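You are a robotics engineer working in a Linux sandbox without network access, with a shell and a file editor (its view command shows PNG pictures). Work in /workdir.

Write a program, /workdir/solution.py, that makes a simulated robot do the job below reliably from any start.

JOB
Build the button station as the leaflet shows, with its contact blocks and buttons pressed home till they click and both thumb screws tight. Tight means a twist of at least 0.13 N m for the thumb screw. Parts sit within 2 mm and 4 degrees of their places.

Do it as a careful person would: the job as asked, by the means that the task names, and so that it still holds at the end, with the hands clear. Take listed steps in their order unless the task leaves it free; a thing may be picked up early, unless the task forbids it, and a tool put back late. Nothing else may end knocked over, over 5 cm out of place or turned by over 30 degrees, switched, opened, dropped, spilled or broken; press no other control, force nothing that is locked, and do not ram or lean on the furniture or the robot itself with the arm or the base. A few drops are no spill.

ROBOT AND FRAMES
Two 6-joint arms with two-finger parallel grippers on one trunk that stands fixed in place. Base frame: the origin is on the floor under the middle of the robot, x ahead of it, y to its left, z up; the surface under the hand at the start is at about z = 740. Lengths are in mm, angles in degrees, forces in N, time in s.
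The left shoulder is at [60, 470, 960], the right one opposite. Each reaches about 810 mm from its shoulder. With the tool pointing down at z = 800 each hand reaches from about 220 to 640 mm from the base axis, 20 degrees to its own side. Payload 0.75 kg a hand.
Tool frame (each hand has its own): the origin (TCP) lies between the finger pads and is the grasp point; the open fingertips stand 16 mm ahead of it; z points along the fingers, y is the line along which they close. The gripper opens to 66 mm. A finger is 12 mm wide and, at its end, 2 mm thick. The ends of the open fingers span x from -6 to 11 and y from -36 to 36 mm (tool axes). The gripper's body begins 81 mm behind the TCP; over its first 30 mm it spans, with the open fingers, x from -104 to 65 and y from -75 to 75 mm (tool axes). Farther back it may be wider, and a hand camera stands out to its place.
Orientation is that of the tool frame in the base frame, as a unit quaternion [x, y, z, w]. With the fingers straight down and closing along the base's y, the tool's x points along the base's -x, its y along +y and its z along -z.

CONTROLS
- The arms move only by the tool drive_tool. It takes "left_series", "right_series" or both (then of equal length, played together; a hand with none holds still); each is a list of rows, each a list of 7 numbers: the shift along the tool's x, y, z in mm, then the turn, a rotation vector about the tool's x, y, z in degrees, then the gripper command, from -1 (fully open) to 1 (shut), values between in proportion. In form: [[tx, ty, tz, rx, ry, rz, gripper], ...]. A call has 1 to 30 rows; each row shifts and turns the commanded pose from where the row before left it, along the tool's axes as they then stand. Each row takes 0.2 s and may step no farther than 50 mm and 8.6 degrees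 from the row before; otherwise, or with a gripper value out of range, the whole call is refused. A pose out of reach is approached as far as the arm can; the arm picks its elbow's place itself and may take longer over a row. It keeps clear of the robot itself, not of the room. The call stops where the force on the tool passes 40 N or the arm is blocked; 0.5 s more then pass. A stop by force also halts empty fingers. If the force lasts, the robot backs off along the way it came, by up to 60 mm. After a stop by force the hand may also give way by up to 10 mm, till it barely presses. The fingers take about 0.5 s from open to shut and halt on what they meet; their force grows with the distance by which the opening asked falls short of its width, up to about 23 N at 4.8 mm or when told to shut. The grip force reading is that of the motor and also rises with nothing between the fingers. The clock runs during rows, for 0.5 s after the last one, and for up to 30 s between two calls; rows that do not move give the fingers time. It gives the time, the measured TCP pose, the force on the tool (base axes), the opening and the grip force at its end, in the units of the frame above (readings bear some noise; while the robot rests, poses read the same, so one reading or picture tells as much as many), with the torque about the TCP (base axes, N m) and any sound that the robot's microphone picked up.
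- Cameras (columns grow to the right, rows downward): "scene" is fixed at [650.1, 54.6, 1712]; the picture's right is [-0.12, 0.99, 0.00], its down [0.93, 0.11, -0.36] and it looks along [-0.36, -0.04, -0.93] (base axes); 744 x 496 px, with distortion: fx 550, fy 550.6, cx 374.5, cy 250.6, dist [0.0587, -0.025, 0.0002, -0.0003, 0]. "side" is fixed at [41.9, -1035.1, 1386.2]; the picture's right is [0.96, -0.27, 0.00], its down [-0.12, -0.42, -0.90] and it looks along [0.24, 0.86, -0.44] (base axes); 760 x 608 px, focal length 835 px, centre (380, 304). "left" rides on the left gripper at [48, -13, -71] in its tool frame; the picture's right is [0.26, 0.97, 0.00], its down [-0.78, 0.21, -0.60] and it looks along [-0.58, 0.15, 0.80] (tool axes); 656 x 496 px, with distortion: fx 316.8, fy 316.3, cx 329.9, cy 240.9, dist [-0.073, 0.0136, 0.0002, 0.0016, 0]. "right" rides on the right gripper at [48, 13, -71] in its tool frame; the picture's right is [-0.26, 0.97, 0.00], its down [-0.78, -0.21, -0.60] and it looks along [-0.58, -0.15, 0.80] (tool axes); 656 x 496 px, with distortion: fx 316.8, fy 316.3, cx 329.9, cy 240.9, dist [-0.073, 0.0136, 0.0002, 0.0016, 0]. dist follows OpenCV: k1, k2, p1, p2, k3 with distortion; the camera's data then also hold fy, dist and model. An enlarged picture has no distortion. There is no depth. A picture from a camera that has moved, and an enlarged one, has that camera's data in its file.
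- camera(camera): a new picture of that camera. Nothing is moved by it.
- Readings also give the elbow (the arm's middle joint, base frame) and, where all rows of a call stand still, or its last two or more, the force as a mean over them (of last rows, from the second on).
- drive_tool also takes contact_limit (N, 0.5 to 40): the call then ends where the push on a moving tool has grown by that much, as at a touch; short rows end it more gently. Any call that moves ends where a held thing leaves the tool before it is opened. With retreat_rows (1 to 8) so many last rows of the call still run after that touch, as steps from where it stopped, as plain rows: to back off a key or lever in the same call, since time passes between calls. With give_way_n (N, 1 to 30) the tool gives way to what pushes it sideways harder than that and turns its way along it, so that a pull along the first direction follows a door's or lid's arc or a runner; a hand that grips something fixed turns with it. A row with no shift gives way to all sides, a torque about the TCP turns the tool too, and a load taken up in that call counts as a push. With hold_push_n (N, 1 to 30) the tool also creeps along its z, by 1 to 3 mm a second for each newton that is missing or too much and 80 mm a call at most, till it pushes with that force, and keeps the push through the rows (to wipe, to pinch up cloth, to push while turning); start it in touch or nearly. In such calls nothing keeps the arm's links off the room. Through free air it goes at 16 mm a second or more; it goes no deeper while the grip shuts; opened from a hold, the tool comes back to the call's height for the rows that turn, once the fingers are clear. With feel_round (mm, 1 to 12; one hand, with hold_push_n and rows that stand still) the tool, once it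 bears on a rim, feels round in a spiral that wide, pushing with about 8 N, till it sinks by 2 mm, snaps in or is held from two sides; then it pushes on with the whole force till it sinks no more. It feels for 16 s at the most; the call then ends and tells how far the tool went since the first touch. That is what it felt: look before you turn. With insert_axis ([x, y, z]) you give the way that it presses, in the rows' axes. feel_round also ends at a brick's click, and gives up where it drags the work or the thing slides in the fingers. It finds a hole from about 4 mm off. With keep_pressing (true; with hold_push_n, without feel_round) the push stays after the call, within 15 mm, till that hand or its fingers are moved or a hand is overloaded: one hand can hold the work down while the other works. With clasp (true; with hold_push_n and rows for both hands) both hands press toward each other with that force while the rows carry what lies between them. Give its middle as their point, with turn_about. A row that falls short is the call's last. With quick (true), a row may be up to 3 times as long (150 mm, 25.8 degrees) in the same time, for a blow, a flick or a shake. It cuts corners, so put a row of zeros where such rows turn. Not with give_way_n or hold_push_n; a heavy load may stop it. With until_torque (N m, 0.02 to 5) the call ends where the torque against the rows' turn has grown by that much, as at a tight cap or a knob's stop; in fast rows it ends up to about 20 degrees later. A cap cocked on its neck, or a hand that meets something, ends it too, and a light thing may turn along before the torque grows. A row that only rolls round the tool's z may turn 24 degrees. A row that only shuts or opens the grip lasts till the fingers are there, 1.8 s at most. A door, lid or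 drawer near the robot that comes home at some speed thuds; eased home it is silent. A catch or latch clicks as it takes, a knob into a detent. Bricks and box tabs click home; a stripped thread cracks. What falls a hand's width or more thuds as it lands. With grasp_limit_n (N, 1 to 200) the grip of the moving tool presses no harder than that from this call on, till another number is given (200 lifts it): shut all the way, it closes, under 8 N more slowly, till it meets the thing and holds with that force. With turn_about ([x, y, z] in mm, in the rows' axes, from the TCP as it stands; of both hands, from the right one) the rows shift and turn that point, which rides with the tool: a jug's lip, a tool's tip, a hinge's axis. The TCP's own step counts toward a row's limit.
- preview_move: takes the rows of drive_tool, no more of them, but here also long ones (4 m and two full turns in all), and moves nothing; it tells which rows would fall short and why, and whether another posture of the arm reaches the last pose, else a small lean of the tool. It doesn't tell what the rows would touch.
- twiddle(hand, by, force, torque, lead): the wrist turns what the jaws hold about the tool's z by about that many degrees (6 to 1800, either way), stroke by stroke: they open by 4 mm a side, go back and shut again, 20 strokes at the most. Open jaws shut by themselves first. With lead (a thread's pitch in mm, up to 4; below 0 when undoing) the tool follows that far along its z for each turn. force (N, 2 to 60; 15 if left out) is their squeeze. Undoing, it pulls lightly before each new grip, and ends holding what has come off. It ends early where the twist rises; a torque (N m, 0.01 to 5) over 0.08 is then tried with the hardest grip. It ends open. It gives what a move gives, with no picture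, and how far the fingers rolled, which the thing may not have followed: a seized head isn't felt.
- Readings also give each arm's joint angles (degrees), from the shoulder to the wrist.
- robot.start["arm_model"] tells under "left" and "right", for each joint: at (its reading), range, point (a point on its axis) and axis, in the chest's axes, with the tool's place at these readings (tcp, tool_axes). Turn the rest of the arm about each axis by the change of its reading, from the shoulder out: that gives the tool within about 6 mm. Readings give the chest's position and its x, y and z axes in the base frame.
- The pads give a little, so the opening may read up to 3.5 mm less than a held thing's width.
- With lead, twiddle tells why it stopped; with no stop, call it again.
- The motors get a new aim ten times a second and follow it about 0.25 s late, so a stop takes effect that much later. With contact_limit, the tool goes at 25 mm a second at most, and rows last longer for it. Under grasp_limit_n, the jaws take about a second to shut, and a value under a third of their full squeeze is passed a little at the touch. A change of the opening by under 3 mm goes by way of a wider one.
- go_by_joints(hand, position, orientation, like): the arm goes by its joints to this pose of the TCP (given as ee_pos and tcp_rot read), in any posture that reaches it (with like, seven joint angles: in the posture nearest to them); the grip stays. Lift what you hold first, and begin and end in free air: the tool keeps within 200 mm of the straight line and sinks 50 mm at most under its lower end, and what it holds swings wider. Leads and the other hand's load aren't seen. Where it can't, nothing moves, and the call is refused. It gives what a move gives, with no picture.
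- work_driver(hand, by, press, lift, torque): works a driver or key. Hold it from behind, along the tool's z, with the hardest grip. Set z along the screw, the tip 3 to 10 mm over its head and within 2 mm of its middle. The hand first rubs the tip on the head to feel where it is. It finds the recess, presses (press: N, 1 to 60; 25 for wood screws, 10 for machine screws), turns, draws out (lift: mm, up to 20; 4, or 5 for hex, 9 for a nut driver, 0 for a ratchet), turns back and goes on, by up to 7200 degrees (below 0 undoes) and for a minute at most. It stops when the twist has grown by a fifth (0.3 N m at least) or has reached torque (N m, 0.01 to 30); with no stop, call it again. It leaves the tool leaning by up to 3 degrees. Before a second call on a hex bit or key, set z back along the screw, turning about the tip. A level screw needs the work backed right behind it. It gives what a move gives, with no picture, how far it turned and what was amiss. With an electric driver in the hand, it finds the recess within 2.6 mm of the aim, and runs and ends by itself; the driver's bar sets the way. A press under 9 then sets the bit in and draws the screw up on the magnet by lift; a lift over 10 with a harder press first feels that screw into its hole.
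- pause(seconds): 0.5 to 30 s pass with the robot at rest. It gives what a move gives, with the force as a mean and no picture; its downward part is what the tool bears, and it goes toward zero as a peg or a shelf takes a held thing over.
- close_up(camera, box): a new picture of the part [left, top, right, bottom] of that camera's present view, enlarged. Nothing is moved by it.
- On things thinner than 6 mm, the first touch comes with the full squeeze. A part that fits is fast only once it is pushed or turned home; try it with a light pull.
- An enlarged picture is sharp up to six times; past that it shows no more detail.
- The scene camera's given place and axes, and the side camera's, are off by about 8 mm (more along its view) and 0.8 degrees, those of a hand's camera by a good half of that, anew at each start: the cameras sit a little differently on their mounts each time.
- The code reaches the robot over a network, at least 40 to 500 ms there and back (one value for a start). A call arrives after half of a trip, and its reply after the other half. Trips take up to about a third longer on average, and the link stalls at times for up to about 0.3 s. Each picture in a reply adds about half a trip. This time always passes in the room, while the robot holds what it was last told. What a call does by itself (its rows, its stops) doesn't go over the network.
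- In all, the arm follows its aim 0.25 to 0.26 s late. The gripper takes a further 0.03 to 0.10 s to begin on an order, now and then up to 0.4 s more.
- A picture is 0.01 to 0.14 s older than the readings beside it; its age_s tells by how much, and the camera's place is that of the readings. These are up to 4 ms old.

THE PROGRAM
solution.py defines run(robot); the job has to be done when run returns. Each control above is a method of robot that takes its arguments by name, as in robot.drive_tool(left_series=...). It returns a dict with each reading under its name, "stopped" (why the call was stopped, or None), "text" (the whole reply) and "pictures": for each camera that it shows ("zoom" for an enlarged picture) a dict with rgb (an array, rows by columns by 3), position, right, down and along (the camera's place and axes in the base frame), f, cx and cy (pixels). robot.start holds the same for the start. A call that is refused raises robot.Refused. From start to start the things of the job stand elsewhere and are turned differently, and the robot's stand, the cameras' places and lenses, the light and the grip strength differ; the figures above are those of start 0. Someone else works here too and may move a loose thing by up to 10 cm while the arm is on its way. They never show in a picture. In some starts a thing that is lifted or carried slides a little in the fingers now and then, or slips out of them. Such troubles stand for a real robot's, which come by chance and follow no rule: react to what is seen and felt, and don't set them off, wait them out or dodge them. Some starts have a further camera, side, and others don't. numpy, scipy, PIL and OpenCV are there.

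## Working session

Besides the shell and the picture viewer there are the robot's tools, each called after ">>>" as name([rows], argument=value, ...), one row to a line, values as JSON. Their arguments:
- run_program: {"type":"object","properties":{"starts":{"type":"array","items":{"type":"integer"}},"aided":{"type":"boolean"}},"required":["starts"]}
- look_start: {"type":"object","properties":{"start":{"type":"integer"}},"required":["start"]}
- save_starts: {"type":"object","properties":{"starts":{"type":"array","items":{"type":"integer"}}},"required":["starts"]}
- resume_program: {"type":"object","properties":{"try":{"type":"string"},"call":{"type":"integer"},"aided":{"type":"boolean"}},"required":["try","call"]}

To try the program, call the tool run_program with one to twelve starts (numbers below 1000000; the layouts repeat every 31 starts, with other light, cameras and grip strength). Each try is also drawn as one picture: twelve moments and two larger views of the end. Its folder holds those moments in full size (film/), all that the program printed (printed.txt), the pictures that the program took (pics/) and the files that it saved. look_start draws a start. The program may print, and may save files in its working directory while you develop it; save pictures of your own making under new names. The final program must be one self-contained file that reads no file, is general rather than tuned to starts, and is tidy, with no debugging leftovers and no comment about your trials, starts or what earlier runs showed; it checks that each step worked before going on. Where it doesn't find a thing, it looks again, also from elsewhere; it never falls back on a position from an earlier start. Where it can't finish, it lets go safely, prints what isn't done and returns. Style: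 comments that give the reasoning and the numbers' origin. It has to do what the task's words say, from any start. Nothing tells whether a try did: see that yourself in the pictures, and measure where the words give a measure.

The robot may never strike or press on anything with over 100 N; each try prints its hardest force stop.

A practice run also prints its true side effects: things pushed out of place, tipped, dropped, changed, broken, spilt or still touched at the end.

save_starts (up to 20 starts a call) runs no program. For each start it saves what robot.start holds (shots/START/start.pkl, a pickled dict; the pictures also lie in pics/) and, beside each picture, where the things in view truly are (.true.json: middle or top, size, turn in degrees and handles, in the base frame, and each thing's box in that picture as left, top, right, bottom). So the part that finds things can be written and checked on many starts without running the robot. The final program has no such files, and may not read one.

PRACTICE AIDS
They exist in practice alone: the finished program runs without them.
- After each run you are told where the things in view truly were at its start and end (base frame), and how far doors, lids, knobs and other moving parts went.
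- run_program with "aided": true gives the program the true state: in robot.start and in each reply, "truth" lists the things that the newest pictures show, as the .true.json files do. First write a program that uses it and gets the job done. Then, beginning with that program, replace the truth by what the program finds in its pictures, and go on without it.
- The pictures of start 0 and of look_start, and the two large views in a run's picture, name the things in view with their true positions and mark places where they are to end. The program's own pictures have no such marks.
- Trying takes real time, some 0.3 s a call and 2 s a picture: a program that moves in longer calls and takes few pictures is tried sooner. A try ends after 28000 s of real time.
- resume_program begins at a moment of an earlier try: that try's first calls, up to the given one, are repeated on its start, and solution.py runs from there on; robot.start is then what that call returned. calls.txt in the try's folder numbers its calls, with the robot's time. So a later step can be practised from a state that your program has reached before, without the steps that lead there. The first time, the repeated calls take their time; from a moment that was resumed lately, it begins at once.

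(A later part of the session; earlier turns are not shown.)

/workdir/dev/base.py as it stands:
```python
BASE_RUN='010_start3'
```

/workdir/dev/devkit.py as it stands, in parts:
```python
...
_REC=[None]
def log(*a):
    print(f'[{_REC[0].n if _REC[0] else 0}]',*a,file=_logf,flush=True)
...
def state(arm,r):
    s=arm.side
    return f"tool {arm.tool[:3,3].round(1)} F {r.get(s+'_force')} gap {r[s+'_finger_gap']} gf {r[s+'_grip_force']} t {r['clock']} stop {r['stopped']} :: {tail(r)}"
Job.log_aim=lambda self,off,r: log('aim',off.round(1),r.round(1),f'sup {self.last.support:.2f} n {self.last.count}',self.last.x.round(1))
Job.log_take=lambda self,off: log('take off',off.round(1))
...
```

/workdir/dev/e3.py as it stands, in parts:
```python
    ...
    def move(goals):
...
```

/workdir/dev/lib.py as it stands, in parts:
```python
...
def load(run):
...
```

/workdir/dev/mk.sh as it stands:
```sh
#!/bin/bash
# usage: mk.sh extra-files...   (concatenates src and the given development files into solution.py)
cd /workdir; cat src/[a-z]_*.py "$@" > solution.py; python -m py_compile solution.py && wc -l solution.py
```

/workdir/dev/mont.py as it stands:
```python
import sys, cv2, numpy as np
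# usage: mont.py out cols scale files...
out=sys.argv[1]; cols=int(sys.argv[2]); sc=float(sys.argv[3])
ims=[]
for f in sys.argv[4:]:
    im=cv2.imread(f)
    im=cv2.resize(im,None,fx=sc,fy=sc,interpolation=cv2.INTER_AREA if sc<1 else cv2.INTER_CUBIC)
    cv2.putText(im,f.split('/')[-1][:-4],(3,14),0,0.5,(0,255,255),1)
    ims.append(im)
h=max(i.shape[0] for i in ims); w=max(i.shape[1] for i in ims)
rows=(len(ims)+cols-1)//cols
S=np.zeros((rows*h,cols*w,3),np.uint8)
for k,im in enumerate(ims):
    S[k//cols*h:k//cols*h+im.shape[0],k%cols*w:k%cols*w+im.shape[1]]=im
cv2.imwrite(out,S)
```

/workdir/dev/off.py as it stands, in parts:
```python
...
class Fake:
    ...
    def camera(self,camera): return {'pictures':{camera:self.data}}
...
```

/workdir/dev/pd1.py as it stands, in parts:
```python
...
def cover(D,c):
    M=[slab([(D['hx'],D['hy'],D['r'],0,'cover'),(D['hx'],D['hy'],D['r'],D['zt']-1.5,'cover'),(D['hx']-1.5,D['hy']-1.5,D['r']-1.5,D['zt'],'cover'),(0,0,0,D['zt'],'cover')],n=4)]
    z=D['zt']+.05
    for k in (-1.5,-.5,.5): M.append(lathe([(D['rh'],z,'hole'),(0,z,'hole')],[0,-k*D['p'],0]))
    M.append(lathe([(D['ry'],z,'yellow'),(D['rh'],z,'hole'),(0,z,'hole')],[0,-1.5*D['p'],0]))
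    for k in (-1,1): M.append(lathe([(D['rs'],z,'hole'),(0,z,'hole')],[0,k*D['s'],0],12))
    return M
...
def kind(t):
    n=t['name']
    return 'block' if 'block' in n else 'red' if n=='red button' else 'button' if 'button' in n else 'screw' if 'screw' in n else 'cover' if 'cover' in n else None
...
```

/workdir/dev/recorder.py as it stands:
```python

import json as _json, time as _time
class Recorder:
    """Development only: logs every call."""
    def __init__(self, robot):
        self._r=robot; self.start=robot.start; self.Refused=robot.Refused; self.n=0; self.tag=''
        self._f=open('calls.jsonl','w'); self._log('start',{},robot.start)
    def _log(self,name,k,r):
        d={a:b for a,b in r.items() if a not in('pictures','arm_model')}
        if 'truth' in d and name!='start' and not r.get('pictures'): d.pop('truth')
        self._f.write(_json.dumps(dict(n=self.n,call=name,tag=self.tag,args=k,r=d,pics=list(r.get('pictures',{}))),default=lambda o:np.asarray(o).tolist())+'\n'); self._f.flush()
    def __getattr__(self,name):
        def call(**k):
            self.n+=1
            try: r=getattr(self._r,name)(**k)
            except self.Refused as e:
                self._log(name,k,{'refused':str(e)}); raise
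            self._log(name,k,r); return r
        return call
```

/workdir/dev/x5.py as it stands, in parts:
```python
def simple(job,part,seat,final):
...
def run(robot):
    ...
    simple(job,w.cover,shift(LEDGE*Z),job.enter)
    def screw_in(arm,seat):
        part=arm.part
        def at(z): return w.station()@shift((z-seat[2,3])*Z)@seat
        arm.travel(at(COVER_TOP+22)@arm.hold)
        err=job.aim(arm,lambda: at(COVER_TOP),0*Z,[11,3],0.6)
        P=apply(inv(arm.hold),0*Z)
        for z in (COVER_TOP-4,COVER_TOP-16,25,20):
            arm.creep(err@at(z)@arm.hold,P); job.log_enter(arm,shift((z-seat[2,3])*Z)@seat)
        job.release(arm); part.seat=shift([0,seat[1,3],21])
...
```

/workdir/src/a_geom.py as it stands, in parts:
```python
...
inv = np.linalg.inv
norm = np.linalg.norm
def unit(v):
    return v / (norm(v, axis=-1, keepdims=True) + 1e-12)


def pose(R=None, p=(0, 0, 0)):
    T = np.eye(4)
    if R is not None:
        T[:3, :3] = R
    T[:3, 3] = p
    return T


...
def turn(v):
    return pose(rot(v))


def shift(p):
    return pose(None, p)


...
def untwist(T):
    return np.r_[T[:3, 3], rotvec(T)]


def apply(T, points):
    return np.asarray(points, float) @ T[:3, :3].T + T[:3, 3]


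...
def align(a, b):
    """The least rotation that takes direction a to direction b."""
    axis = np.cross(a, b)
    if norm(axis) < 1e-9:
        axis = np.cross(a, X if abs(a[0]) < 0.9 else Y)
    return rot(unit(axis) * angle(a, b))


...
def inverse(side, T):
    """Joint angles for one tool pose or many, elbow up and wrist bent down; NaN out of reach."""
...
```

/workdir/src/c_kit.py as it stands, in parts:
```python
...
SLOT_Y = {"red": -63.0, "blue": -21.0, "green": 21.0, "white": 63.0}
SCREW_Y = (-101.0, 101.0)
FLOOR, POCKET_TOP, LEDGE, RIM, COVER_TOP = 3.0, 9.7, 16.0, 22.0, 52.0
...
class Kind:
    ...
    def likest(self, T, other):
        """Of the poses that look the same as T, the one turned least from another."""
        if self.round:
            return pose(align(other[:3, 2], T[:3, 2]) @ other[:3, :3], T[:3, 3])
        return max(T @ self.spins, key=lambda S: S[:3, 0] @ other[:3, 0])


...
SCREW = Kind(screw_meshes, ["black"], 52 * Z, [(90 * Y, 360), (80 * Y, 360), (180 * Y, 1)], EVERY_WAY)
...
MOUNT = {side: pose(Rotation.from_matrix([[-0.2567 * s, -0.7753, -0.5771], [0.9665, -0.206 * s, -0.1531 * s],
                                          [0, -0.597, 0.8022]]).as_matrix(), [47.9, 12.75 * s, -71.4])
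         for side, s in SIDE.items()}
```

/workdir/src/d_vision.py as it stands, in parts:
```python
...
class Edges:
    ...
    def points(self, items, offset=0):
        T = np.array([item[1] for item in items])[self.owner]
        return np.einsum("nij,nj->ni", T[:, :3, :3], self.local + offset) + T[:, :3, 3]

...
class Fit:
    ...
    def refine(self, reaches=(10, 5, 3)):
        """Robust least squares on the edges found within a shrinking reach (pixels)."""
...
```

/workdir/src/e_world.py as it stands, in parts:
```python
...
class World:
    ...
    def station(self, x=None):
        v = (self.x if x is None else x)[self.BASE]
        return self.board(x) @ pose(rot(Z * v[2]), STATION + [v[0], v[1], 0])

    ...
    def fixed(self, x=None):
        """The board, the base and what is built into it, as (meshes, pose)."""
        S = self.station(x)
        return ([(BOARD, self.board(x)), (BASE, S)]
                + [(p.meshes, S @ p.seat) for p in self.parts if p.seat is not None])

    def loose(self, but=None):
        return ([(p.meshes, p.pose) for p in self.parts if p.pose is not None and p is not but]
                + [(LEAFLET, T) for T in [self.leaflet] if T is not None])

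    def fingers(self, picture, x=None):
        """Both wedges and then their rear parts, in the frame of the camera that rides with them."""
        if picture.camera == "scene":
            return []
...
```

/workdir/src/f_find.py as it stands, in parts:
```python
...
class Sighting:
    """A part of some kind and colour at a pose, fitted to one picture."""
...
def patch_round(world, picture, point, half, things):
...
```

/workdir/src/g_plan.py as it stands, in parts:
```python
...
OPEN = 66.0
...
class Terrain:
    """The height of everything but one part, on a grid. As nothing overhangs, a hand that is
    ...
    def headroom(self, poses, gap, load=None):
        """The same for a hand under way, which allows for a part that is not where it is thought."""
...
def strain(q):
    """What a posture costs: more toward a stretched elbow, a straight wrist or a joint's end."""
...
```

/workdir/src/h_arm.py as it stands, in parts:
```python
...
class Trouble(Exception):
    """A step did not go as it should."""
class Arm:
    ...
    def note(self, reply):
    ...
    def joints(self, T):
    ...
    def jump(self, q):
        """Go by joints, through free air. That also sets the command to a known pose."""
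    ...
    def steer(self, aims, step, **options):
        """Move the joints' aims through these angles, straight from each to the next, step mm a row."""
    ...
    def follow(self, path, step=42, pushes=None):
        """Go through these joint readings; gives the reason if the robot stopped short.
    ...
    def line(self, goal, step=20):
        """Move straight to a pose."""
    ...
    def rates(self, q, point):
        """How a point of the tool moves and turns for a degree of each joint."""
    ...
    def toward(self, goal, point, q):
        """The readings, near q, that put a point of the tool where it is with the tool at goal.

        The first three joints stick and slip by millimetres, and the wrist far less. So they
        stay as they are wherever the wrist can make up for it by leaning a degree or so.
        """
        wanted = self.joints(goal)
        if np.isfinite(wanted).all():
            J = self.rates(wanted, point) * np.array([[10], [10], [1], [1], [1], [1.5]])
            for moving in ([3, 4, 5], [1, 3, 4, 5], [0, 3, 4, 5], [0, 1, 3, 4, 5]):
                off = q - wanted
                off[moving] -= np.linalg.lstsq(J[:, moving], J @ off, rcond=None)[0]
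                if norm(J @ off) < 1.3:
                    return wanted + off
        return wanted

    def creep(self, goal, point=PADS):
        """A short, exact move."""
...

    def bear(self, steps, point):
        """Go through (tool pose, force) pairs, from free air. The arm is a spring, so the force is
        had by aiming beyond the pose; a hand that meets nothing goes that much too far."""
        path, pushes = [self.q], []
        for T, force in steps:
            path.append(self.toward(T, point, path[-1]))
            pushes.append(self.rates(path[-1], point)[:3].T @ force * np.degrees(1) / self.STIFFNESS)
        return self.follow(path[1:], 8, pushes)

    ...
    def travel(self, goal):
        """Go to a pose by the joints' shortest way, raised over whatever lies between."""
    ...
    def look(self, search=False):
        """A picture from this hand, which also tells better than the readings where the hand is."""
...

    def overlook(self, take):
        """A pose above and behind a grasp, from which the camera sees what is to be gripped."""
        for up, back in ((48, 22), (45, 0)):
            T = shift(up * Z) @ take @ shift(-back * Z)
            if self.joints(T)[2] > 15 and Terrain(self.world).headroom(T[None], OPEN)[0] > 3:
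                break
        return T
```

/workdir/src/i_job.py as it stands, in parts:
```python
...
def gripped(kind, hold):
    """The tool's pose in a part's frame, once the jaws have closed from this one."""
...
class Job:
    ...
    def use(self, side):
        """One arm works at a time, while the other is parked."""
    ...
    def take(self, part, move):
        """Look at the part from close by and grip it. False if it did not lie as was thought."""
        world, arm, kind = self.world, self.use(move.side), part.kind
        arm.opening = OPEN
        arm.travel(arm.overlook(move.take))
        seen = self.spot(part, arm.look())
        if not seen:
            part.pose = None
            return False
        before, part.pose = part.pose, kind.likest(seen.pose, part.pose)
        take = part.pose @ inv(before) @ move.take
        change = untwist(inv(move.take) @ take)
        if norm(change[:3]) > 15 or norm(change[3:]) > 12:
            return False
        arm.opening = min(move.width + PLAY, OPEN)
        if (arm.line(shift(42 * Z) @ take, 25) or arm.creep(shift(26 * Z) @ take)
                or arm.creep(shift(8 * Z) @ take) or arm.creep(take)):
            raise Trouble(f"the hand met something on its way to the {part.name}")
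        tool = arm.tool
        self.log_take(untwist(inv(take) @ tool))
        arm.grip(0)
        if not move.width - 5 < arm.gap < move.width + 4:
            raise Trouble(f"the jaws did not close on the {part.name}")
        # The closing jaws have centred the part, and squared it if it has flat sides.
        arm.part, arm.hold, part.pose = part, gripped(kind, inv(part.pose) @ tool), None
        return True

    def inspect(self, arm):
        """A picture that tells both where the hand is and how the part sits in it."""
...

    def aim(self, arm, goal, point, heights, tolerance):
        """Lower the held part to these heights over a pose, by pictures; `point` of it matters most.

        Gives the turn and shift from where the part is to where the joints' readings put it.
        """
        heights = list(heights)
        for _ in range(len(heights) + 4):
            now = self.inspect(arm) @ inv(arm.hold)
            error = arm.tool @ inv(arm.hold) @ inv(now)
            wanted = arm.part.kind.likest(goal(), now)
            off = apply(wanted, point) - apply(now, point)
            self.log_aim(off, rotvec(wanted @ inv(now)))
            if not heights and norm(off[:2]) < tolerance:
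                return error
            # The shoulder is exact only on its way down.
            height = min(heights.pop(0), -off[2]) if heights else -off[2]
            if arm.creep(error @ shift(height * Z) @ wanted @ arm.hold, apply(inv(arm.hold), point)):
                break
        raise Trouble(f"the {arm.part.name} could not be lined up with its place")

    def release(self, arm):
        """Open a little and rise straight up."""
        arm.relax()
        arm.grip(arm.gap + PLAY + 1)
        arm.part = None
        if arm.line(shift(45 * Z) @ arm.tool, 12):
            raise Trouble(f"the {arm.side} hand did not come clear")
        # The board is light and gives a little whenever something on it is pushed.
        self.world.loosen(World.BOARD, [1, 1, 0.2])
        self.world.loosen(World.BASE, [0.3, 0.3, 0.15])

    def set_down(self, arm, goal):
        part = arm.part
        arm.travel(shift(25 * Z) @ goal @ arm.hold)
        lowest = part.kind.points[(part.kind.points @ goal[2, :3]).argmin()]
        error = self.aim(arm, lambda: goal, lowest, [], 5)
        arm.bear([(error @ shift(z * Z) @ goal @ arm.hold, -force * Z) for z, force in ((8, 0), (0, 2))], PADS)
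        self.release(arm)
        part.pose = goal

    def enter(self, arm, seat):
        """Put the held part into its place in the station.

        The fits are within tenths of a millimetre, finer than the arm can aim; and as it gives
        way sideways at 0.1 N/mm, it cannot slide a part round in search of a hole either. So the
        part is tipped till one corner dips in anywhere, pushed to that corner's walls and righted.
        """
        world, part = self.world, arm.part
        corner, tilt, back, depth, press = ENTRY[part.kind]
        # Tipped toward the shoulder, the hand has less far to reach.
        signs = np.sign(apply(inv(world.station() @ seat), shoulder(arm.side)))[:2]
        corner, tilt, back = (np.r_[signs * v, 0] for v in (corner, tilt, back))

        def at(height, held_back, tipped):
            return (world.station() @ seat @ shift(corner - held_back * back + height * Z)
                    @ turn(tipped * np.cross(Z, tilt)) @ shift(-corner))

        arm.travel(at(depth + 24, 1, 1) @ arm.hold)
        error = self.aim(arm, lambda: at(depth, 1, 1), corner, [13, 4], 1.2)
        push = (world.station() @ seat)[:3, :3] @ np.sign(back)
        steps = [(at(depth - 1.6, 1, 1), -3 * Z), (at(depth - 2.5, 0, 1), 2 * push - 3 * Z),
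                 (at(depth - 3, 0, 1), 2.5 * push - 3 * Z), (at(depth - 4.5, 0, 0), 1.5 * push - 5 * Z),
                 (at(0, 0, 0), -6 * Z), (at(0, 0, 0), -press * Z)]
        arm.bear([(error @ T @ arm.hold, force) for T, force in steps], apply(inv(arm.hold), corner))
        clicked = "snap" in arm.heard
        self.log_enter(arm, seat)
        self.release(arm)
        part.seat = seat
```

View /workdir/view/a.png

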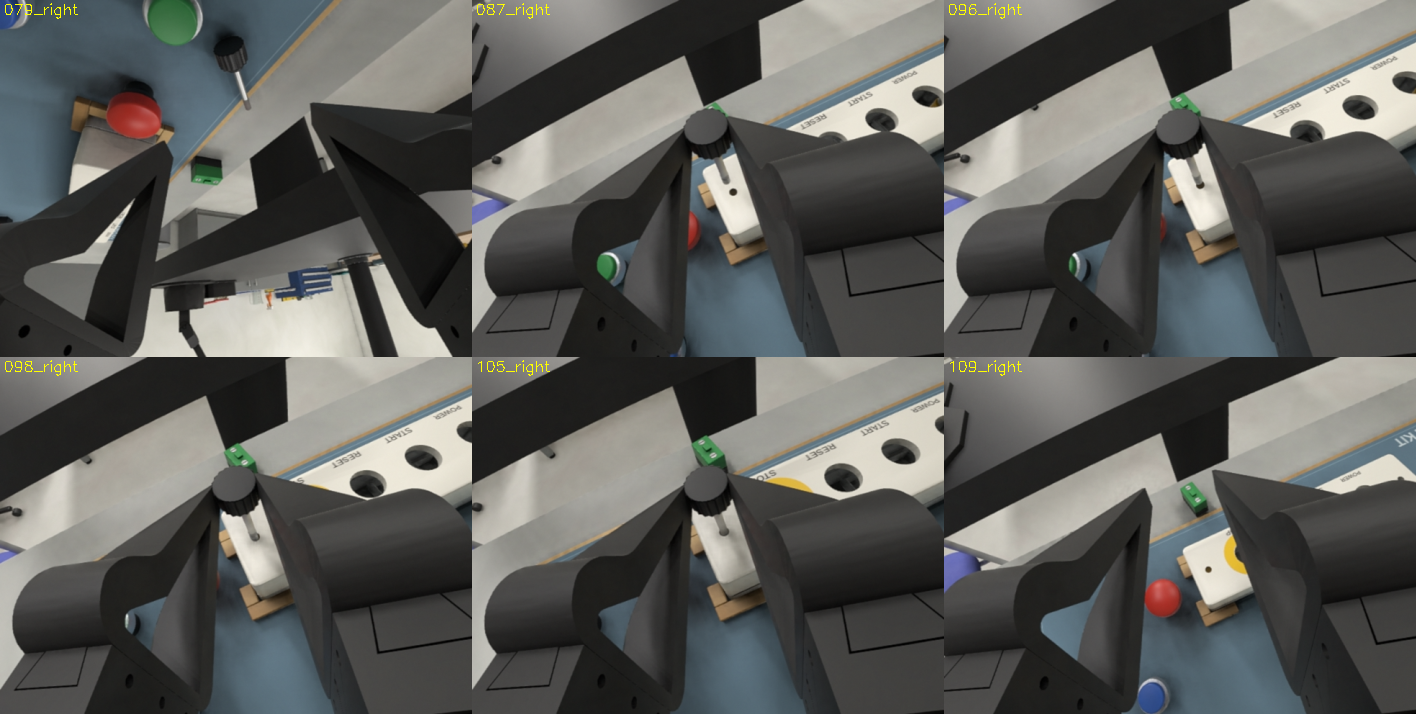

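```bash
cd /workdir; python - <<'EOF'
s=open('src/i_job.py').read()
s=s.replace('''        arm.part, arm.hold, part.pose = part, gripped(kind, inv(part.pose) @ tool), None
''','''        spun = kind.likest(part.pose, take @ inv(move.put) @ move.goal)
        arm.part, arm.hold, part.pose = part, gripped(kind, inv(spun) @ tool), None
''')
open('src/i_job.py','w').write(s)
EOF
dev/mk.sh dev/recorder.py dev/devkit.py dev/base.py dev/x5.py
```

```text
1796 solution.py
```

>>> resume_program(try="010_start3", call=30)

```text
start 3: the program crashed; ended at 362 s after 121 calls; force stops 0; side effects: bs screw is still touched; picture: runs/017_start3/film.png
truly, at the start (base frame, mm): station cover middle [530.0, -30.0, 767.0], turned -90.0 degrees; white contact block middle [303.0, 302.0, 755.0], turned -59.0 degrees; green contact block middle [293.0, -107.0, 755.0], turned -81.0 degrees; blue contact block middle [610.0, 67.0, 760.0], turned -100.0 degrees; red contact block middle [523.0, 182.0, 764.0], turned 106.0 degrees; white button middle [592.0, -283.0, 763.0], turned -2.0 degrees; green button middle [398.0, -257.0, 763.0], turned 138.0 degrees; blue button middle [471.0, -224.0, 763.0], turned -56.0 degrees; red button middle [395.0, -183.0, 767.0], turned 33.0 degrees; thumb screw middle [418.0, 130.0, 759.0], turned -38.0 degrees; thumb screw middle [339.0, -235.0, 759.0], turned 51.0 degrees; station base middle [395.0, -21.0, 760.0], turned -90.0 degrees; station kit board middle [455.0, -30.0, 767.0], turned -90.0 degrees; button station leaflet middle [765.0, -5.0, 873.0], turned -82.0 degrees
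truly, at the end (base frame, mm): station cover middle [396.0, -29.0, 783.0], turned -90.0 degrees; white contact block middle [303.0, 302.0, 755.0], turned -59.0 degrees; green contact block middle [293.0, -107.0, 755.0], turned -81.0 degrees; blue contact block middle [610.0, 67.0, 760.0], turned -100.0 degrees; red contact block middle [523.0, 182.0, 764.0], turned 106.0 degrees; white button middle [592.0, -283.0, 763.0], turned -2.0 degrees; green button middle [398.0, -257.0, 763.0], turned 138.0 degrees; blue button middle [471.0, -224.0, 763.0], turned -56.0 degrees; red button middle [395.0, -183.0, 767.0], turned 33.0 degrees; thumb screw middle [395.0, 73.0, 831.0], turned 103.0 degrees; thumb screw middle [396.0, -130.0, 793.0], turned 60.0 degrees; station base middle [396.0, -20.0, 760.0], turned -90.0 degrees; station kit board middle [455.0, -30.0, 767.0], turned -90.0 degrees; button station leaflet middle [765.0, -5.0, 873.0], turned -82.0 degrees
Traceback (most recent call last):
  File "solution.py", line 1795, in run
    simple(job,part,shift([0,y,22]),screw_in)
    ~~~~~~^^^^^^^^^^^^^^^^^^^^^^^^^^^^^^^^^^^
  File "solution.py", line 1777, in simple
    final(arm,part.kind.likest(seat,inv(w.station())@m.goal)); break
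    ~~~~~^^^^^^^^^^^^^^^^^^^^^^^^^^^^^^^^^^^^^^^^^^^^^^^^^^^^
  File "solution.py", line 1789, in screw_in
    err=job.aim(arm,lambda: at(COVER_TOP),0*Z,[11,3],0.6)
  File "solution.py", line 1650, in aim
    raise Trouble(f"the {arm.part.name} could not be lined up with its place")
<run_path>.Trouble: the second thumb screw could not be lined up with its place
```

```bash
cd /workdir; cut -c1-130 runs/017_start3/log.txt | grep -v "learn.*True" | tail -n +7 | sed 's/ sup 0.* n [0-9]* \[.*//' ; python - <<'EOF'
exec(open('/workdir/dev/lib.py').read())
L=load('017_start3'); print(' '.join(f"{c['n']}:{c['file'].split('/')[-1][:3]}" for c in L if c.get('file')))
EOF
```

```text
[15] entered cover [ 1.4  1.8  1.3  0.  -0.4 -0. ]  e [ 0.3 -0.3  1.   0.1  0.4  0.4] sup 0.86
[19] first thumb screw right True 8.6 tilt 25 65
[22] learn right  False sup 0.55 n 109 chi 12.3 moved [ 0. -0.  0.  0. -0.  0.] board [459.  -33.9  -0.2   0.6   0.1   0. ] 0.2s
[26] take off [ 0.3 -0.3  0.4 -0.4  0.2 -0.2]
[27] took True 18.5
[29] aim [ -1.3   2.9 -20.4] [ 0.7 -1.2 -0. ]
[31] aim [ -0.8  -0.5 -12.4] [-0.5 -0.2  0. ]
[33] aim [ 0.5  1.3 -0.8] [ 0.1 -0.3 -0. ]
[35] aim [ 0.4  0.5 -0.4] [ 0.2 -0.4 -0. ]
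[37] aim [-1.  -1.7 -1.3] [-0.4  0.1  0. ]
[39] aim [ 0.1 -0.3  0.3] [ 0.  -0.3 -0. ]
[41] entered first thumb screw [ 0.5 -0.5  1.7  0.  -0.6 -0.1]  e [-0.2  0.1  0.5  0.2 -0.  -0.3] sup 0.77
[43] entered first thumb screw [ 0.5 -0.9  1.6 -0.2 -0.8  0.1]  e [-0.2 -0.3  0.5  0.6 -0.4 -0.8] sup 0.86
[45] entered first thumb screw [-0.6  0.5 -1.6 -0.  -0.2  0.3]  e [-0.2  0.1  0.6  0.2 -0.1 -0.5] sup 0.79
[47] entered first thumb screw [ 0.1 -0.3  0.2 -0.4 -0.5  0.2]  e [-0.1 -0.   0.5  0.3 -0.2 -0.5] sup 0.78
[51] second thumb screw left False 16.3 tilt 25 25
[54] took False 65.8
[64] second thumb screw left False 16.3 tilt 25 25
[66] took False 65.8
[76] second thumb screw left False 16.3 tilt 25 25
[78] took False 65.8
[88] second thumb screw left False 16.3 tilt 25 25
[94] take off [-0.7  1.3 -1.3  0.1 -0.8  0.1]
[95] took True 18.3
[97] aim [ -1.7   1.7 -25.8] [-0.1  0.1 -0.7]
[101] second thumb screw left True 3.9 tilt 45 45
[107] take off [ 0.6  1.3 -1.7 -1.  -0.7 -0.6]
[108] took True 18.6
[110] aim [ -0.2   2.5 -18.4] [ 1.6  0.1 -0. ]
[112] aim [  0.5  -0.7 -13.4] [ 0.8  0.1 -0. ]
[114] aim [-0.9 -0.7 -1.8] [ 0.6  0.3 -0. ]
[116] aim [ 2.4 -0.1  0.8] [ 0.5 -0.9 -0. ]
[118] aim [-1.8  0.9 -1.9] [ 0.8  0.1 -0. ]
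[120] aim [-0.5 -2.  -0.5] [ 0.1 -0.  -0. ]
2:048 9:056 11:059 13:061 15:063 19:068 22:072 29:080 31:082 33:085 35:087 37:089 39:091 41:093 43:096 45:098 47:100 51:104 54:108 56:111 57:112 58:113 59:114 60:116 61:117 62:118 63:119 64:121 66:123 68:126 69:127 70:128 71:129 72:130 73:132 74:133 75:134 76:135 78:138 80:140 81:141 82:142 83:143 84:144 85:145 86:147 87:148 88:149 90:151 97:159 103:166 110:173 112:175 114:178 116:180 118:182 120:184
```

```bash
cd /workdir; P=runs/017_start3/pics; python dev/mont.py view/a.png 3 0.72 $P/100_right.png $P/104_right.png $P/108_left.png $P/151_left.png $P/166_left.png $P/184_left.png; python dev/jt.py 017_start3 left runs/017_start3/snap/110.pkl 0 0 2>&1 | tail -1; cat > dev/jt.py <<'EOF'
exec(open('/workdir/dev/lib.py').read())
run,side,a,b=sys.argv[1:5]
last=None
for c in load(run)[1:]:
    if c['pics']==[side] and int(a)<=c['n']<=int(b):
        d=json.load(open(c['file']+'.json')); T=pose(Rotation.from_matrix(np.column_stack([d['right'],d['down'],d['along']])).as_matrix(),d['position'])
        q=inverse(side,T@inv(MOUNT[side])); aim=inverse(side,pickle.load(open(f'/workdir/runs/{run}/snap/{c["n"]}.pkl','rb'))['arms'][side]['aim'])
        if last is not None: print(c['n'],'daim',aim-last[0],'dq',q-last[1],'e',q-aim)
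        last=aim,q
print(q)
EOF
python dev/jt.py 017_start3 left 108 121;python dev/jt.py 017_start3 right 29 41
```

```text
[ 65.53  31.47  95.18 -62.01  51.42 103.69]
112 daim [ 0.    2.14  0.   -0.27  0.39 -0.38] dq [-0.03  0.36  0.37 -0.28 -0.04 -0.34] e [ 0.02  0.33  0.52  0.09 -0.49  0.47]
114 daim [ 0.    1.32  0.   -0.9  -0.95  1.38] dq [-0.01  1.48  0.07 -1.17 -0.61  1.47] e [ 0.02  0.48  0.59 -0.18 -0.15  0.56]
116 daim [ 0.    0.    0.    0.59 -0.22 -0.56] dq [-0.06  0.    0.05  1.03 -0.49 -1.1 ] e [-0.04  0.49  0.64  0.26 -0.41  0.03]
118 daim [ 0.    0.21 -0.   -1.29  0.32  0.88] dq [-0.02  0.06 -0.06 -1.55  0.02  1.16] e [-0.06  0.34  0.58  0.   -0.71  0.31]
120 daim [ 0.   -1.41 -0.    1.1   0.09 -1.25] dq [-0.   -0.06  0.12  0.76  0.37 -0.94] e [-0.06  1.69  0.7  -0.33 -0.43  0.62]
[ 65.53  31.47  95.18 -62.01  51.42 103.69]
31 daim [ 0.6   1.74 -0.   -1.26  0.7   3.12] dq [ 0.41  1.32  0.04 -1.11  0.02  3.12] e [-0.32 -0.46  0.81  0.56 -0.7  -0.64]
33 daim [-0.    1.18  0.   -0.24 -0.71  0.85] dq [ 0.11  1.69  0.02 -0.5   0.    1.27] e [-0.2   0.05  0.83  0.3   0.01 -0.23]
35 daim [ 0.    0.    0.   -0.27 -0.14  0.43] dq [ 0.02  0.15 -0.22  0.03 -0.   -0.03] e [-0.18  0.2   0.6   0.6   0.15 -0.69]
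37 daim [ 0.    0.    0.   -0.15  0.01  0.3 ] dq [ 0.02  0.06 -0.08 -0.58 -0.02  0.73] e [-0.16  0.27  0.52  0.16  0.12 -0.26]
39 daim [ 0.    0.    0.    0.72  0.42 -0.95] dq [-0.01  0.1  -0.01  0.42 -0.   -0.52] e [-0.16  0.36  0.51 -0.14 -0.3   0.16]
41 daim [ 0.    0.55 -0.   -0.59 -0.36  0.75] dq [ 0.01  0.29  0.02 -0.21 -0.09  0.31] e [-0.16  0.1   0.53  0.24 -0.03 -0.28]
[ 67.34  35.32 104.64 -71.5   68.28 -41.61]
```

View /workdir/view/a.png

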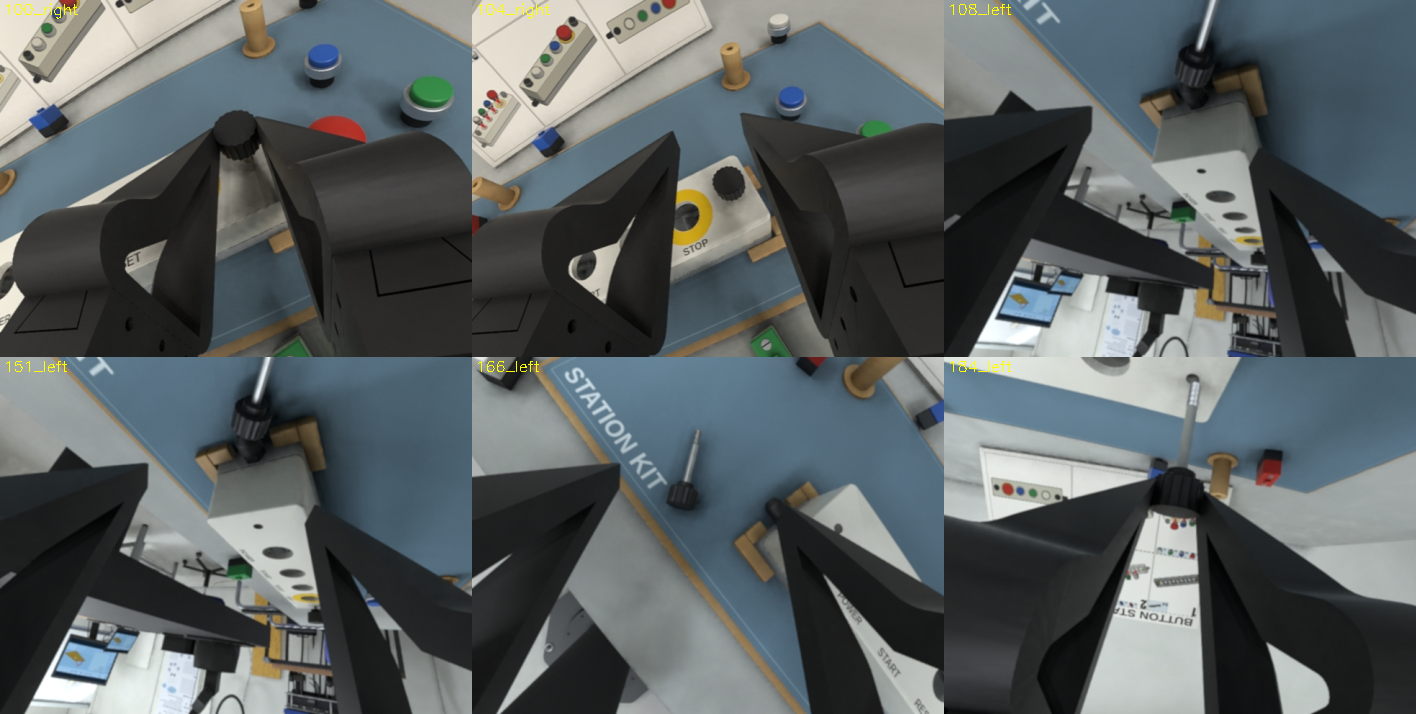

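```bash
cd /workdir; cat > dev/x6.py <<'EOF'

def run(robot):
    robot=_REC[0]=Recorder(robot); job=Job(robot); arm=job.arms['left']; side='left'
    q0=np.array([65.5,22,95,-62,51,104.]); arm.jump(q0); arm.follow([q0+[0,3,0,0,0,0]],10)
    def clean():
        p=robot.camera(camera='left')['pictures']['left']
        return inverse(side,pose(Rotation.from_matrix(np.column_stack([p['right'],p['down'],p['along']])).as_matrix(),p['position'])@inv(MOUNT[side]))
    a0=inverse(side,arm.aim); qq=clean(); log('e',qq-a0)
    for j,vals in ((4,[0,.15,.3,.45,.6,.75,.9,.75,.6,.45,.3,.15,0,0,1,0,-1,0]),(3,[.2,.4,.6,.8,1,1.2,1,.8,.6,.4,.2,0,0,1.5,0,-1.5,0])):
        for v in vals:
            arm.steer([a0+v*np.eye(6)[j]],8); r1=arm.q; q=clean(); log(j,v,'q',q-qq,'read',(r1-qq)[j].round(2))
EOF
dev/mk.sh dev/recorder.py dev/devkit.py dev/base.py dev/x6.py
```

```text
1776 solution.py
```

>>> resume_program(try="010_start3", call=30)

```text
start 3: the program ran to its end; ended at 156 s after 73 calls; force stops 0; side effects: none; picture: runs/018_start3/film.png
truly, at the start (base frame, mm): station cover middle [530.0, -30.0, 767.0], turned -90.0 degrees; white contact block middle [303.0, 302.0, 755.0], turned -59.0 degrees; green contact block middle [293.0, -107.0, 755.0], turned -81.0 degrees; blue contact block middle [610.0, 67.0, 760.0], turned -100.0 degrees; red contact block middle [523.0, 182.0, 764.0], turned 106.0 degrees; white button middle [592.0, -283.0, 763.0], turned -2.0 degrees; green button middle [398.0, -257.0, 763.0], turned 138.0 degrees; blue button middle [471.0, -224.0, 763.0], turned -56.0 degrees; red button middle [395.0, -183.0, 767.0], turned 33.0 degrees; thumb screw middle [418.0, 130.0, 759.0], turned -38.0 degrees; thumb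 screw middle [339.0, -235.0, 759.0], turned 51.0 degrees; station base middle [395.0, -21.0, 760.0], turned -90.0 degrees; station kit board middle [455.0, -30.0, 767.0], turned -90.0 degrees; button station leaflet middle [765.0, -5.0, 873.0], turned -82.0 degrees
truly, at the end (base frame, mm): station cover middle [530.0, -30.0, 767.0], turned -90.0 degrees; white contact block middle [303.0, 302.0, 755.0], turned -59.0 degrees; green contact block middle [293.0, -107.0, 755.0], turned -81.0 degrees; blue contact block middle [610.0, 67.0, 760.0], turned -100.0 degrees; red contact block middle [523.0, 182.0, 764.0], turned 106.0 degrees; white button middle [592.0, -283.0, 763.0], turned -2.0 degrees; green button middle [398.0, -257.0, 763.0], turned 138.0 degrees; blue button middle [471.0, -224.0, 763.0], turned -56.0 degrees; red button middle [395.0, -183.0, 767.0], turned 33.0 degrees; thumb screw middle [418.0, 130.0, 759.0], turned -38.0 degrees; thumb screw middle [339.0, -235.0, 759.0], turned 51.0 degrees; station base middle [395.0, -21.0, 760.0], turned -90.0 degrees; station kit board middle [455.0, -30.0, 767.0], turned -90.0 degrees; button station leaflet middle [765.0, -5.0, 873.0], turned -82.0 degrees
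```

```bash
cd /workdir; cat runs/018_start3/log.txt
```

```text
[3] e [-0.1   0.35  0.62  0.51 -0.1  -0.18]
[5] 4 0 q [ 0.01  0.02 -0.05  0.01  0.03  0.  ] read 0.2
[7] 4 0.15 q [ 0.01  0.03 -0.08  0.02  0.04 -0.01] read 0.2
[9] 4 0.3 q [ 0.01  0.03 -0.08 -0.04  0.09  0.  ] read 0.2
[11] 4 0.45 q [ 0.01  0.06 -0.08 -0.06  0.09  0.02] read 0.2
[13] 4 0.6 q [ 0.01  0.06 -0.06 -0.07  0.09  0.03] read 0.2
[15] 4 0.75 q [ 0.    0.04 -0.05 -0.1   0.49  0.19] read 0.6
[17] 4 0.9 q [ 0.    0.04 -0.03 -0.12  0.49  0.2 ] read 0.6
[19] 4 0.75 q [ 0.    0.05 -0.04 -0.12  0.51  0.19] read 0.6
[21] 4 0.6 q [ 0.01  0.06 -0.04 -0.13  0.52  0.19] read 0.6
[23] 4 0.45 q [ 0.01  0.06 -0.04 -0.14  0.53  0.2 ] read 0.7
[25] 4 0.3 q [ 0.02  0.13 -0.13 -0.11  0.26  0.08] read 0.4
[27] 4 0.15 q [ 0.02  0.14 -0.15 -0.08  0.21  0.01] read 0.3
[29] 4 0 q [ 0.02  0.16 -0.19 -0.02  0.21  0.01] read 0.3
[31] 4 0 q [ 0.03  0.16 -0.24 -0.01  0.21  0.  ] read 0.3
[33] 4 1 q [ 0.01  0.17 -0.24 -0.39  0.77  0.39] read 0.9
[35] 4 0 q [ 0.02  0.2  -0.26 -0.37  0.16  0.44] read 0.3
[37] 4 -1 q [-0.    0.26 -0.28 -0.37 -0.8   0.4 ] read -0.6
[39] 4 0 q [-0.    0.2  -0.2  -0.32  0.08  0.18] read 0.2
[41] 3 0.2 q [ 0.01  0.22 -0.22 -0.26  0.1   0.18] read -0.31
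[43] 3 0.4 q [ 0.    0.21 -0.2  -0.27  0.08  0.18] read -0.31
[45] 3 0.6 q [ 0.02  0.23 -0.2  -0.26  0.09  0.23] read -0.31
[47] 3 0.8 q [ 0.07  0.25 -0.21  0.64 -0.12  0.09] read 0.39
[49] 3 1 q [ 0.06  0.26 -0.22  0.69 -0.12  0.08] read 0.59
[51] 3 1.2 q [ 0.05  0.27 -0.21  0.69 -0.14  0.2 ] read 0.69
[53] 3 1 q [ 0.03  0.26 -0.17  0.74 -0.21  0.23] read 0.69
[55] 3 0.8 q [ 0.02  0.29 -0.21  0.75 -0.2   0.22] read 0.69
[57] 3 0.6 q [ 0.02  0.29 -0.22  0.75 -0.13  0.1 ] read 0.69
[59] 3 0.4 q [ 0.07  0.27 -0.25  0.41 -0.12  0.02] read 0.59
[61] 3 0.2 q [ 0.06  0.28 -0.26  0.3  -0.12  0.15] read 0.19
[63] 3 0 q [-0.06  0.29 -0.27  0.21 -0.16  0.17] read 0.19
[65] 3 0 q [-0.01  0.3  -0.31 -0.16 -0.11  0.12] read -0.21
[67] 3 1.5 q [-0.03  0.34 -0.33  1.17 -0.09  0.09] read 1.09
[69] 3 0 q [-0.05  0.33 -0.34 -0.19 -0.11  0.08] read -0.11
[71] 3 -1.5 q [-0.01  0.35 -0.32 -1.6  -0.18  0.15] read -1.61
[73] 3 0 q [-0.03  0.29 -0.26 -0.32 -0.19  0.1 ] read -0.41
```

```bash
cd /workdir; python - <<'EOF'
s=open('src/h_arm.py').read()
s=s.replace("for moving in ([3, 4, 5], [1, 3, 4, 5], [0, 3, 4, 5], [0, 1, 3, 4, 5]):","for moving in ([1, 3, 4, 5], [0, 1, 3, 4, 5]):")
s=s.replace('''        The first three joints stick and slip by millimetres, and the wrist far less. So they
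        stay as they are wherever the wrist can make up for it by leaning a degree or so.
''','''        Waist and elbow stick and slip by several millimetres, so they stay as they are wherever
        the wrist can make up for it by leaning a degree or so.
''').replace("np.array([[10], [10], [1], [1], [1], [1.5]])","np.array([[10], [10], [10], [1], [1], [1.5]])")
s=s.replace('''    def bear(self''','''    def run_up(self, q, point):
        """A resting wrist joint stays put till its aim is 0.6 degrees off, and then leaps. After a
        longer way it stops where it should, so it first backs off, to the side that lifts the point."""
        back = 1.3 * np.sign(self.rates(q, point)[2] + 0.3) * [0, 0, 0, 1, 1, 1]
        return self.follow([q + back, q], 8)

    def bear(self''')
a=s.index('    def overlook(')
s=s[:a]+'''    def overlook(self, part, take):
        """Free poses from which to look at a part, the one most like the grasp first.

        The part is to show a little above the picture's middle, clear of the fingers.
        """
        middle = apply(part.pose, (part.kind.points.min(0) + part.kind.points.max(0)) / 2)
        sight = MOUNT[self.side] @ turn(17 * X)
        leans = [pose(align(take[:3, 2], unit(take[:3, 2] - k * Z)) @ take[:3, :3]) for k in (0, 2)]
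        rolls = [turn(Z * yaw) @ leans[1] for yaw in (40, -40, 80, -80, 180)]
        terrain, found = Terrain(self.world), []
        for R in leans + rolls:
            poses = np.array([shift(middle) @ R @ shift(-apply(sight, distance * Z)) for distance in (150, 175, 200, 230)])
            found += list(poses[(terrain.headroom(poses, OPEN) > 4) & (strain(self.joints(poses)) < 5)][:1])
        return found
'''
open('src/h_arm.py','w').write(s)
s=open('src/i_job.py').read()
s=s.replace('''        arm.travel(arm.overlook(move.take))
        seen = self.spot(part, arm.look())
        if not seen:
            part.pose = None
''','''        for view in arm.overlook(part, move.take)[:2]:
            arm.travel(view)
            seen = self.spot(part, arm.look())
            if seen:
                break
        else:
            part.pose = None
''')
s=s.replace('''        if (arm.line(shift(42 * Z) @ take, 25) or arm.creep(shift(26 * Z) @ take)
                or arm.creep(shift(8 * Z) @ take) or arm.creep(take)):
''','''        arm.travel(shift(42 * Z) @ take)
        if arm.creep(shift(26 * Z) @ take) or arm.creep(shift(10 * Z) @ take) or arm.creep(take):
''')
a=s.index('    def aim('); b=s.index('    def release(')
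s=s[:a]+'''    def aim(self, arm, goal, point, tolerance):
        """Bring the held part to the pose goal() by pictures; `point` of it matters most.

        Gives the turn and shift from where the part is to where the joints' readings put it.
        """
        for tries in range(7):
            tool = self.inspect(arm)
            error, wanted = arm.tool @ inv(tool), arm.part.kind.likest(goal(), tool @ inv(arm.hold))
            spot = apply(inv(arm.hold), point)
            q = arm.toward(error @ wanted @ arm.hold, spot, arm.q)
            # The shoulder has no steps finer than this, and a little more or less height is harmless.
            if -0.3 < q[1] - arm.q[1] < 0.5:
                q[1] = arm.q[1]
            miss = norm(arm.rates(q, spot)[:3] @ (q - arm.q))
            self.log_aim(apply(wanted, point) - apply(tool, spot), np.r_[miss, q - arm.q])
            if miss < tolerance * (1 + 0.2 * tries):
                return error
            if arm.run_up(q, spot):
                break
        raise Trouble(f"the {arm.part.name} could not be lined up with its place")

'''+s[b:]
s=s.replace('''        lowest = part.kind.points[(part.kind.points @ goal[2, :3]).argmin()]
        error = self.aim(arm, lambda: goal, lowest, [], 5)
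''','''        tool = self.inspect(arm)
        error = arm.tool @ inv(tool)
''')
s=s.replace('''        arm.travel(at(depth + 24, 1, 1) @ arm.hold)
        error = self.aim(arm, lambda: at(depth, 1, 1), corner, [13, 4], 1.2)
''','''        # It is lined up just above the base's rim, or the cover.
        hover = max(depth, RIM - seat[2, 3]) + 6
        arm.travel(at(hover + 14, 1, 1) @ arm.hold)
        error = self.aim(arm, lambda: at(hover, 1, 1), corner, 0.9)
''')
s+='''
    def stand(self, arm, seat):
        """Put the held screw through the cover and stand it in its insert."""
        world, part = self.world, arm.part

        def at(height):
            return world.station() @ shift((height - seat[2, 3]) * Z) @ seat

        # The last bit is by the shoulder alone, as the wrist would leap; so the tip waits on that arc.
        arm.travel(at(COVER_TOP + 22) @ arm.hold)
        arc = arm.rates(arm.q, apply(inv(arm.hold), 0 * Z))[:3, 1]
        error = self.aim(arm, lambda: shift(arc * 6 / arc[2]) @ at(COVER_TOP), 0 * Z, 0.5)
        tip = apply(inv(arm.hold), 0 * Z)
        above = apply(inv(error @ at(COVER_TOP)) @ arm.tool, tip)[2]
        arm.follow([arm.q - (above + 4) / arc[2] * np.eye(6)[1]], 6)
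        arm.creep(error @ at(COVER_TOP - 12) @ arm.hold, tip)
        self.log_enter(arm, shift((COVER_TOP - 12 - seat[2, 3]) * Z) @ seat)
        arm.creep(error @ at(seat[2, 3]) @ arm.hold, tip)
        self.log_enter(arm, seat)
        self.release(arm)
        part.seat = shift([0, seat[1, 3], 15.5])
'''
open('src/i_job.py','w').write(s)
s=open('dev/devkit.py').read()
s=s.replace("""off.round(1),r.round(1),f'sup {self.last.support:.2f} n {self.last.count}',self.last.x.round(1))""","""off.round(1),r.round(1),f'sup {self.last.support:.2f}')""")
open('dev/devkit.py','w').write(s)
s=open('dev/x5.py').read()
a=s.index('    def screw_in')
s=s[:a]+'''    for part,y,side in zip(w.screws,SCREW_Y,('right','left')):
        simple(job,part,shift([0,y,20]),job.stand)
        arm=job.use(side)
        def height():
            pic=arm.look(); seat,part.seat=part.seat,None
            patch=patch_round(w,pic,apply(w.station()@seat,SCREW.centre),30,w.fixed()+w.loose()); f=Sighting(patch,SCREW,'black',w.station()@seat).refine(3,1)
            part.seat=shift([0,y,(inv(w.station())@f.pose)[2,3]]); log('screw',untwist(inv(w.station())@f.pose).round(1),f.support)
        poses=np.array([w.station()@part.seat@shift(49*Z)@turn(Z*a)@turn(180*Y)@shift(-16*Z) for a in range(0,360,10)])
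        T=poses[np.abs(arm.joints(poses)[:,5]).argmin()]
        for k,(by,kw) in enumerate([(360,{}),(1800,dict(lead=1,torque=0.2)),(1800,dict(lead=1,torque=0.2))]):
            arm.opening=OPEN; arm.travel(shift(30*Z)@T); height()
            T[2,3]=apply(w.station()@part.seat,65*Z)[2]
            arm.opening=31; arm.creep(shift(12*Z)@T); arm.creep(T); log('off',untwist(inv(T)@arm.tool).round(1),arm.q)
            r=arm.note(robot.twiddle(hand=side,by=by,**kw)); log(state(arm,r),arm.q)
            arm.aim=None; t=arm.tool; arm.line(shift(30*Z)@t); log('up',(arm.tool[:3,3]-t[:3,3]).round(1))
            arm.jump(arm.joints(shift(45*Z)@T))
        arm.opening=OPEN; arm.travel(shift(30*Z)@T); height()
    for part in w.buttons[:2]: simple(job,part,shift([0,SLOT_Y[part.colour],COVER_TOP-14]),job.enter)
'''
open('dev/x5.py','w').write(s)
EOF
dev/mk.sh dev/recorder.py dev/devkit.py dev/base.py dev/x5.py
```

```text
1842 solution.py
```

>>> resume_program(try="010_start3", call=30)

```text
start 3: the simulator could not run this start; take another
```

```bash
cd /workdir; cut -c1-420 runs/019_start3/log.txt | grep -v "learn.*True"
```

```text
cut: runs/019_start3/log.txt: No such file or directory
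```

```bash
cd /workdir; ls -lt runs | head -4; ls runs/019* 2>/dev/null; ps aux --sort=-%cpu | head -5 | cut -c1-150; df -h /workdir | tail -1; du -sh runs
```

```text
total 144
drwxr-xr-x 4 agent agent 4096 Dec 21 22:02 018_start3
drwxr-xr-x 5 agent agent 4096 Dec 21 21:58 017_start3
drwxr-xr-x 5 agent agent 4096 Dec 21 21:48 016_start3
USER       PID %CPU %MEM    VSZ   RSS TTY      STAT START   TIME COMMAND
root         1  0.4  0.3  68216 13608 ?        S<Ll 19:05   0:49 /process_api --firecracker-init --addr 0.0.0.0:2024 --max-ws-buffer-size 32768 --bloc
root      3671  0.4  0.0      0     0 ?        I    21:28   0:09 [kdamond.0]
root       446  0.0  0.0   5544  1068 ?        Sl   19:05   0:03 line_io_tools/binary_backend --uid 1000 --gid 1000 --startup-timeout 60 --env {"AWS_C
/dev/vda        252G  2.2G   79G   3% /
552M	runs
```

>>> resume_program(try="010_start3", call=30)

```text
start 3: the program ran to its end; ended at 711 s after 171 calls; force stops 0; side effects: none; picture: runs/020_start3/film.png
truly, at the start (base frame, mm): station cover middle [530.0, -30.0, 767.0], turned -90.0 degrees; white contact block middle [303.0, 302.0, 755.0], turned -59.0 degrees; green contact block middle [293.0, -107.0, 755.0], turned -81.0 degrees; blue contact block middle [610.0, 67.0, 760.0], turned -100.0 degrees; red contact block middle [523.0, 182.0, 764.0], turned 106.0 degrees; white button middle [592.0, -283.0, 763.0], turned -2.0 degrees; green button middle [398.0, -257.0, 763.0], turned 138.0 degrees; blue button middle [471.0, -224.0, 763.0], turned -56.0 degrees; red button middle [395.0, -183.0, 767.0], turned 33.0 degrees; thumb screw middle [418.0, 130.0, 759.0], turned -38.0 degrees; thumb screw middle [339.0, -235.0, 759.0], turned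 51.0 degrees; station base middle [395.0, -21.0, 760.0], turned -90.0 degrees; station kit board middle [455.0, -30.0, 767.0], turned -90.0 degrees; button station leaflet middle [765.0, -5.0, 873.0], turned -82.0 degrees
truly, at the end (base frame, mm): station cover middle [394.0, -29.0, 783.0], turned -90.0 degrees; white contact block middle [303.0, 302.0, 755.0], turned -59.0 degrees; green contact block middle [293.0, -107.0, 755.0], turned -81.0 degrees; blue contact block middle [611.0, 67.0, 760.0], turned -99.0 degrees; red contact block middle [523.0, 182.0, 764.0], turned 106.0 degrees; white button middle [592.0, -283.0, 763.0], turned -2.0 degrees; green button middle [398.0, -257.0, 763.0], turned 138.0 degrees; blue button middle [394.0, -50.0, 801.0], turned -112.0 degrees; red button middle [394.0, -92.0, 806.0], turned -42.0 degrees; thumb screw middle [395.0, 71.0, 790.0], turned -30.0 degrees; thumb screw middle [394.0, -131.0, 788.0], turned 118.0 degrees; station base middle [394.0, -21.0, 760.0], turned -90.0 degrees; station kit board middle [455.0, -30.0, 767.0], turned -90.0 degrees; button station leaflet middle [765.0, -5.0, 873.0], turned -82.0 degrees
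```

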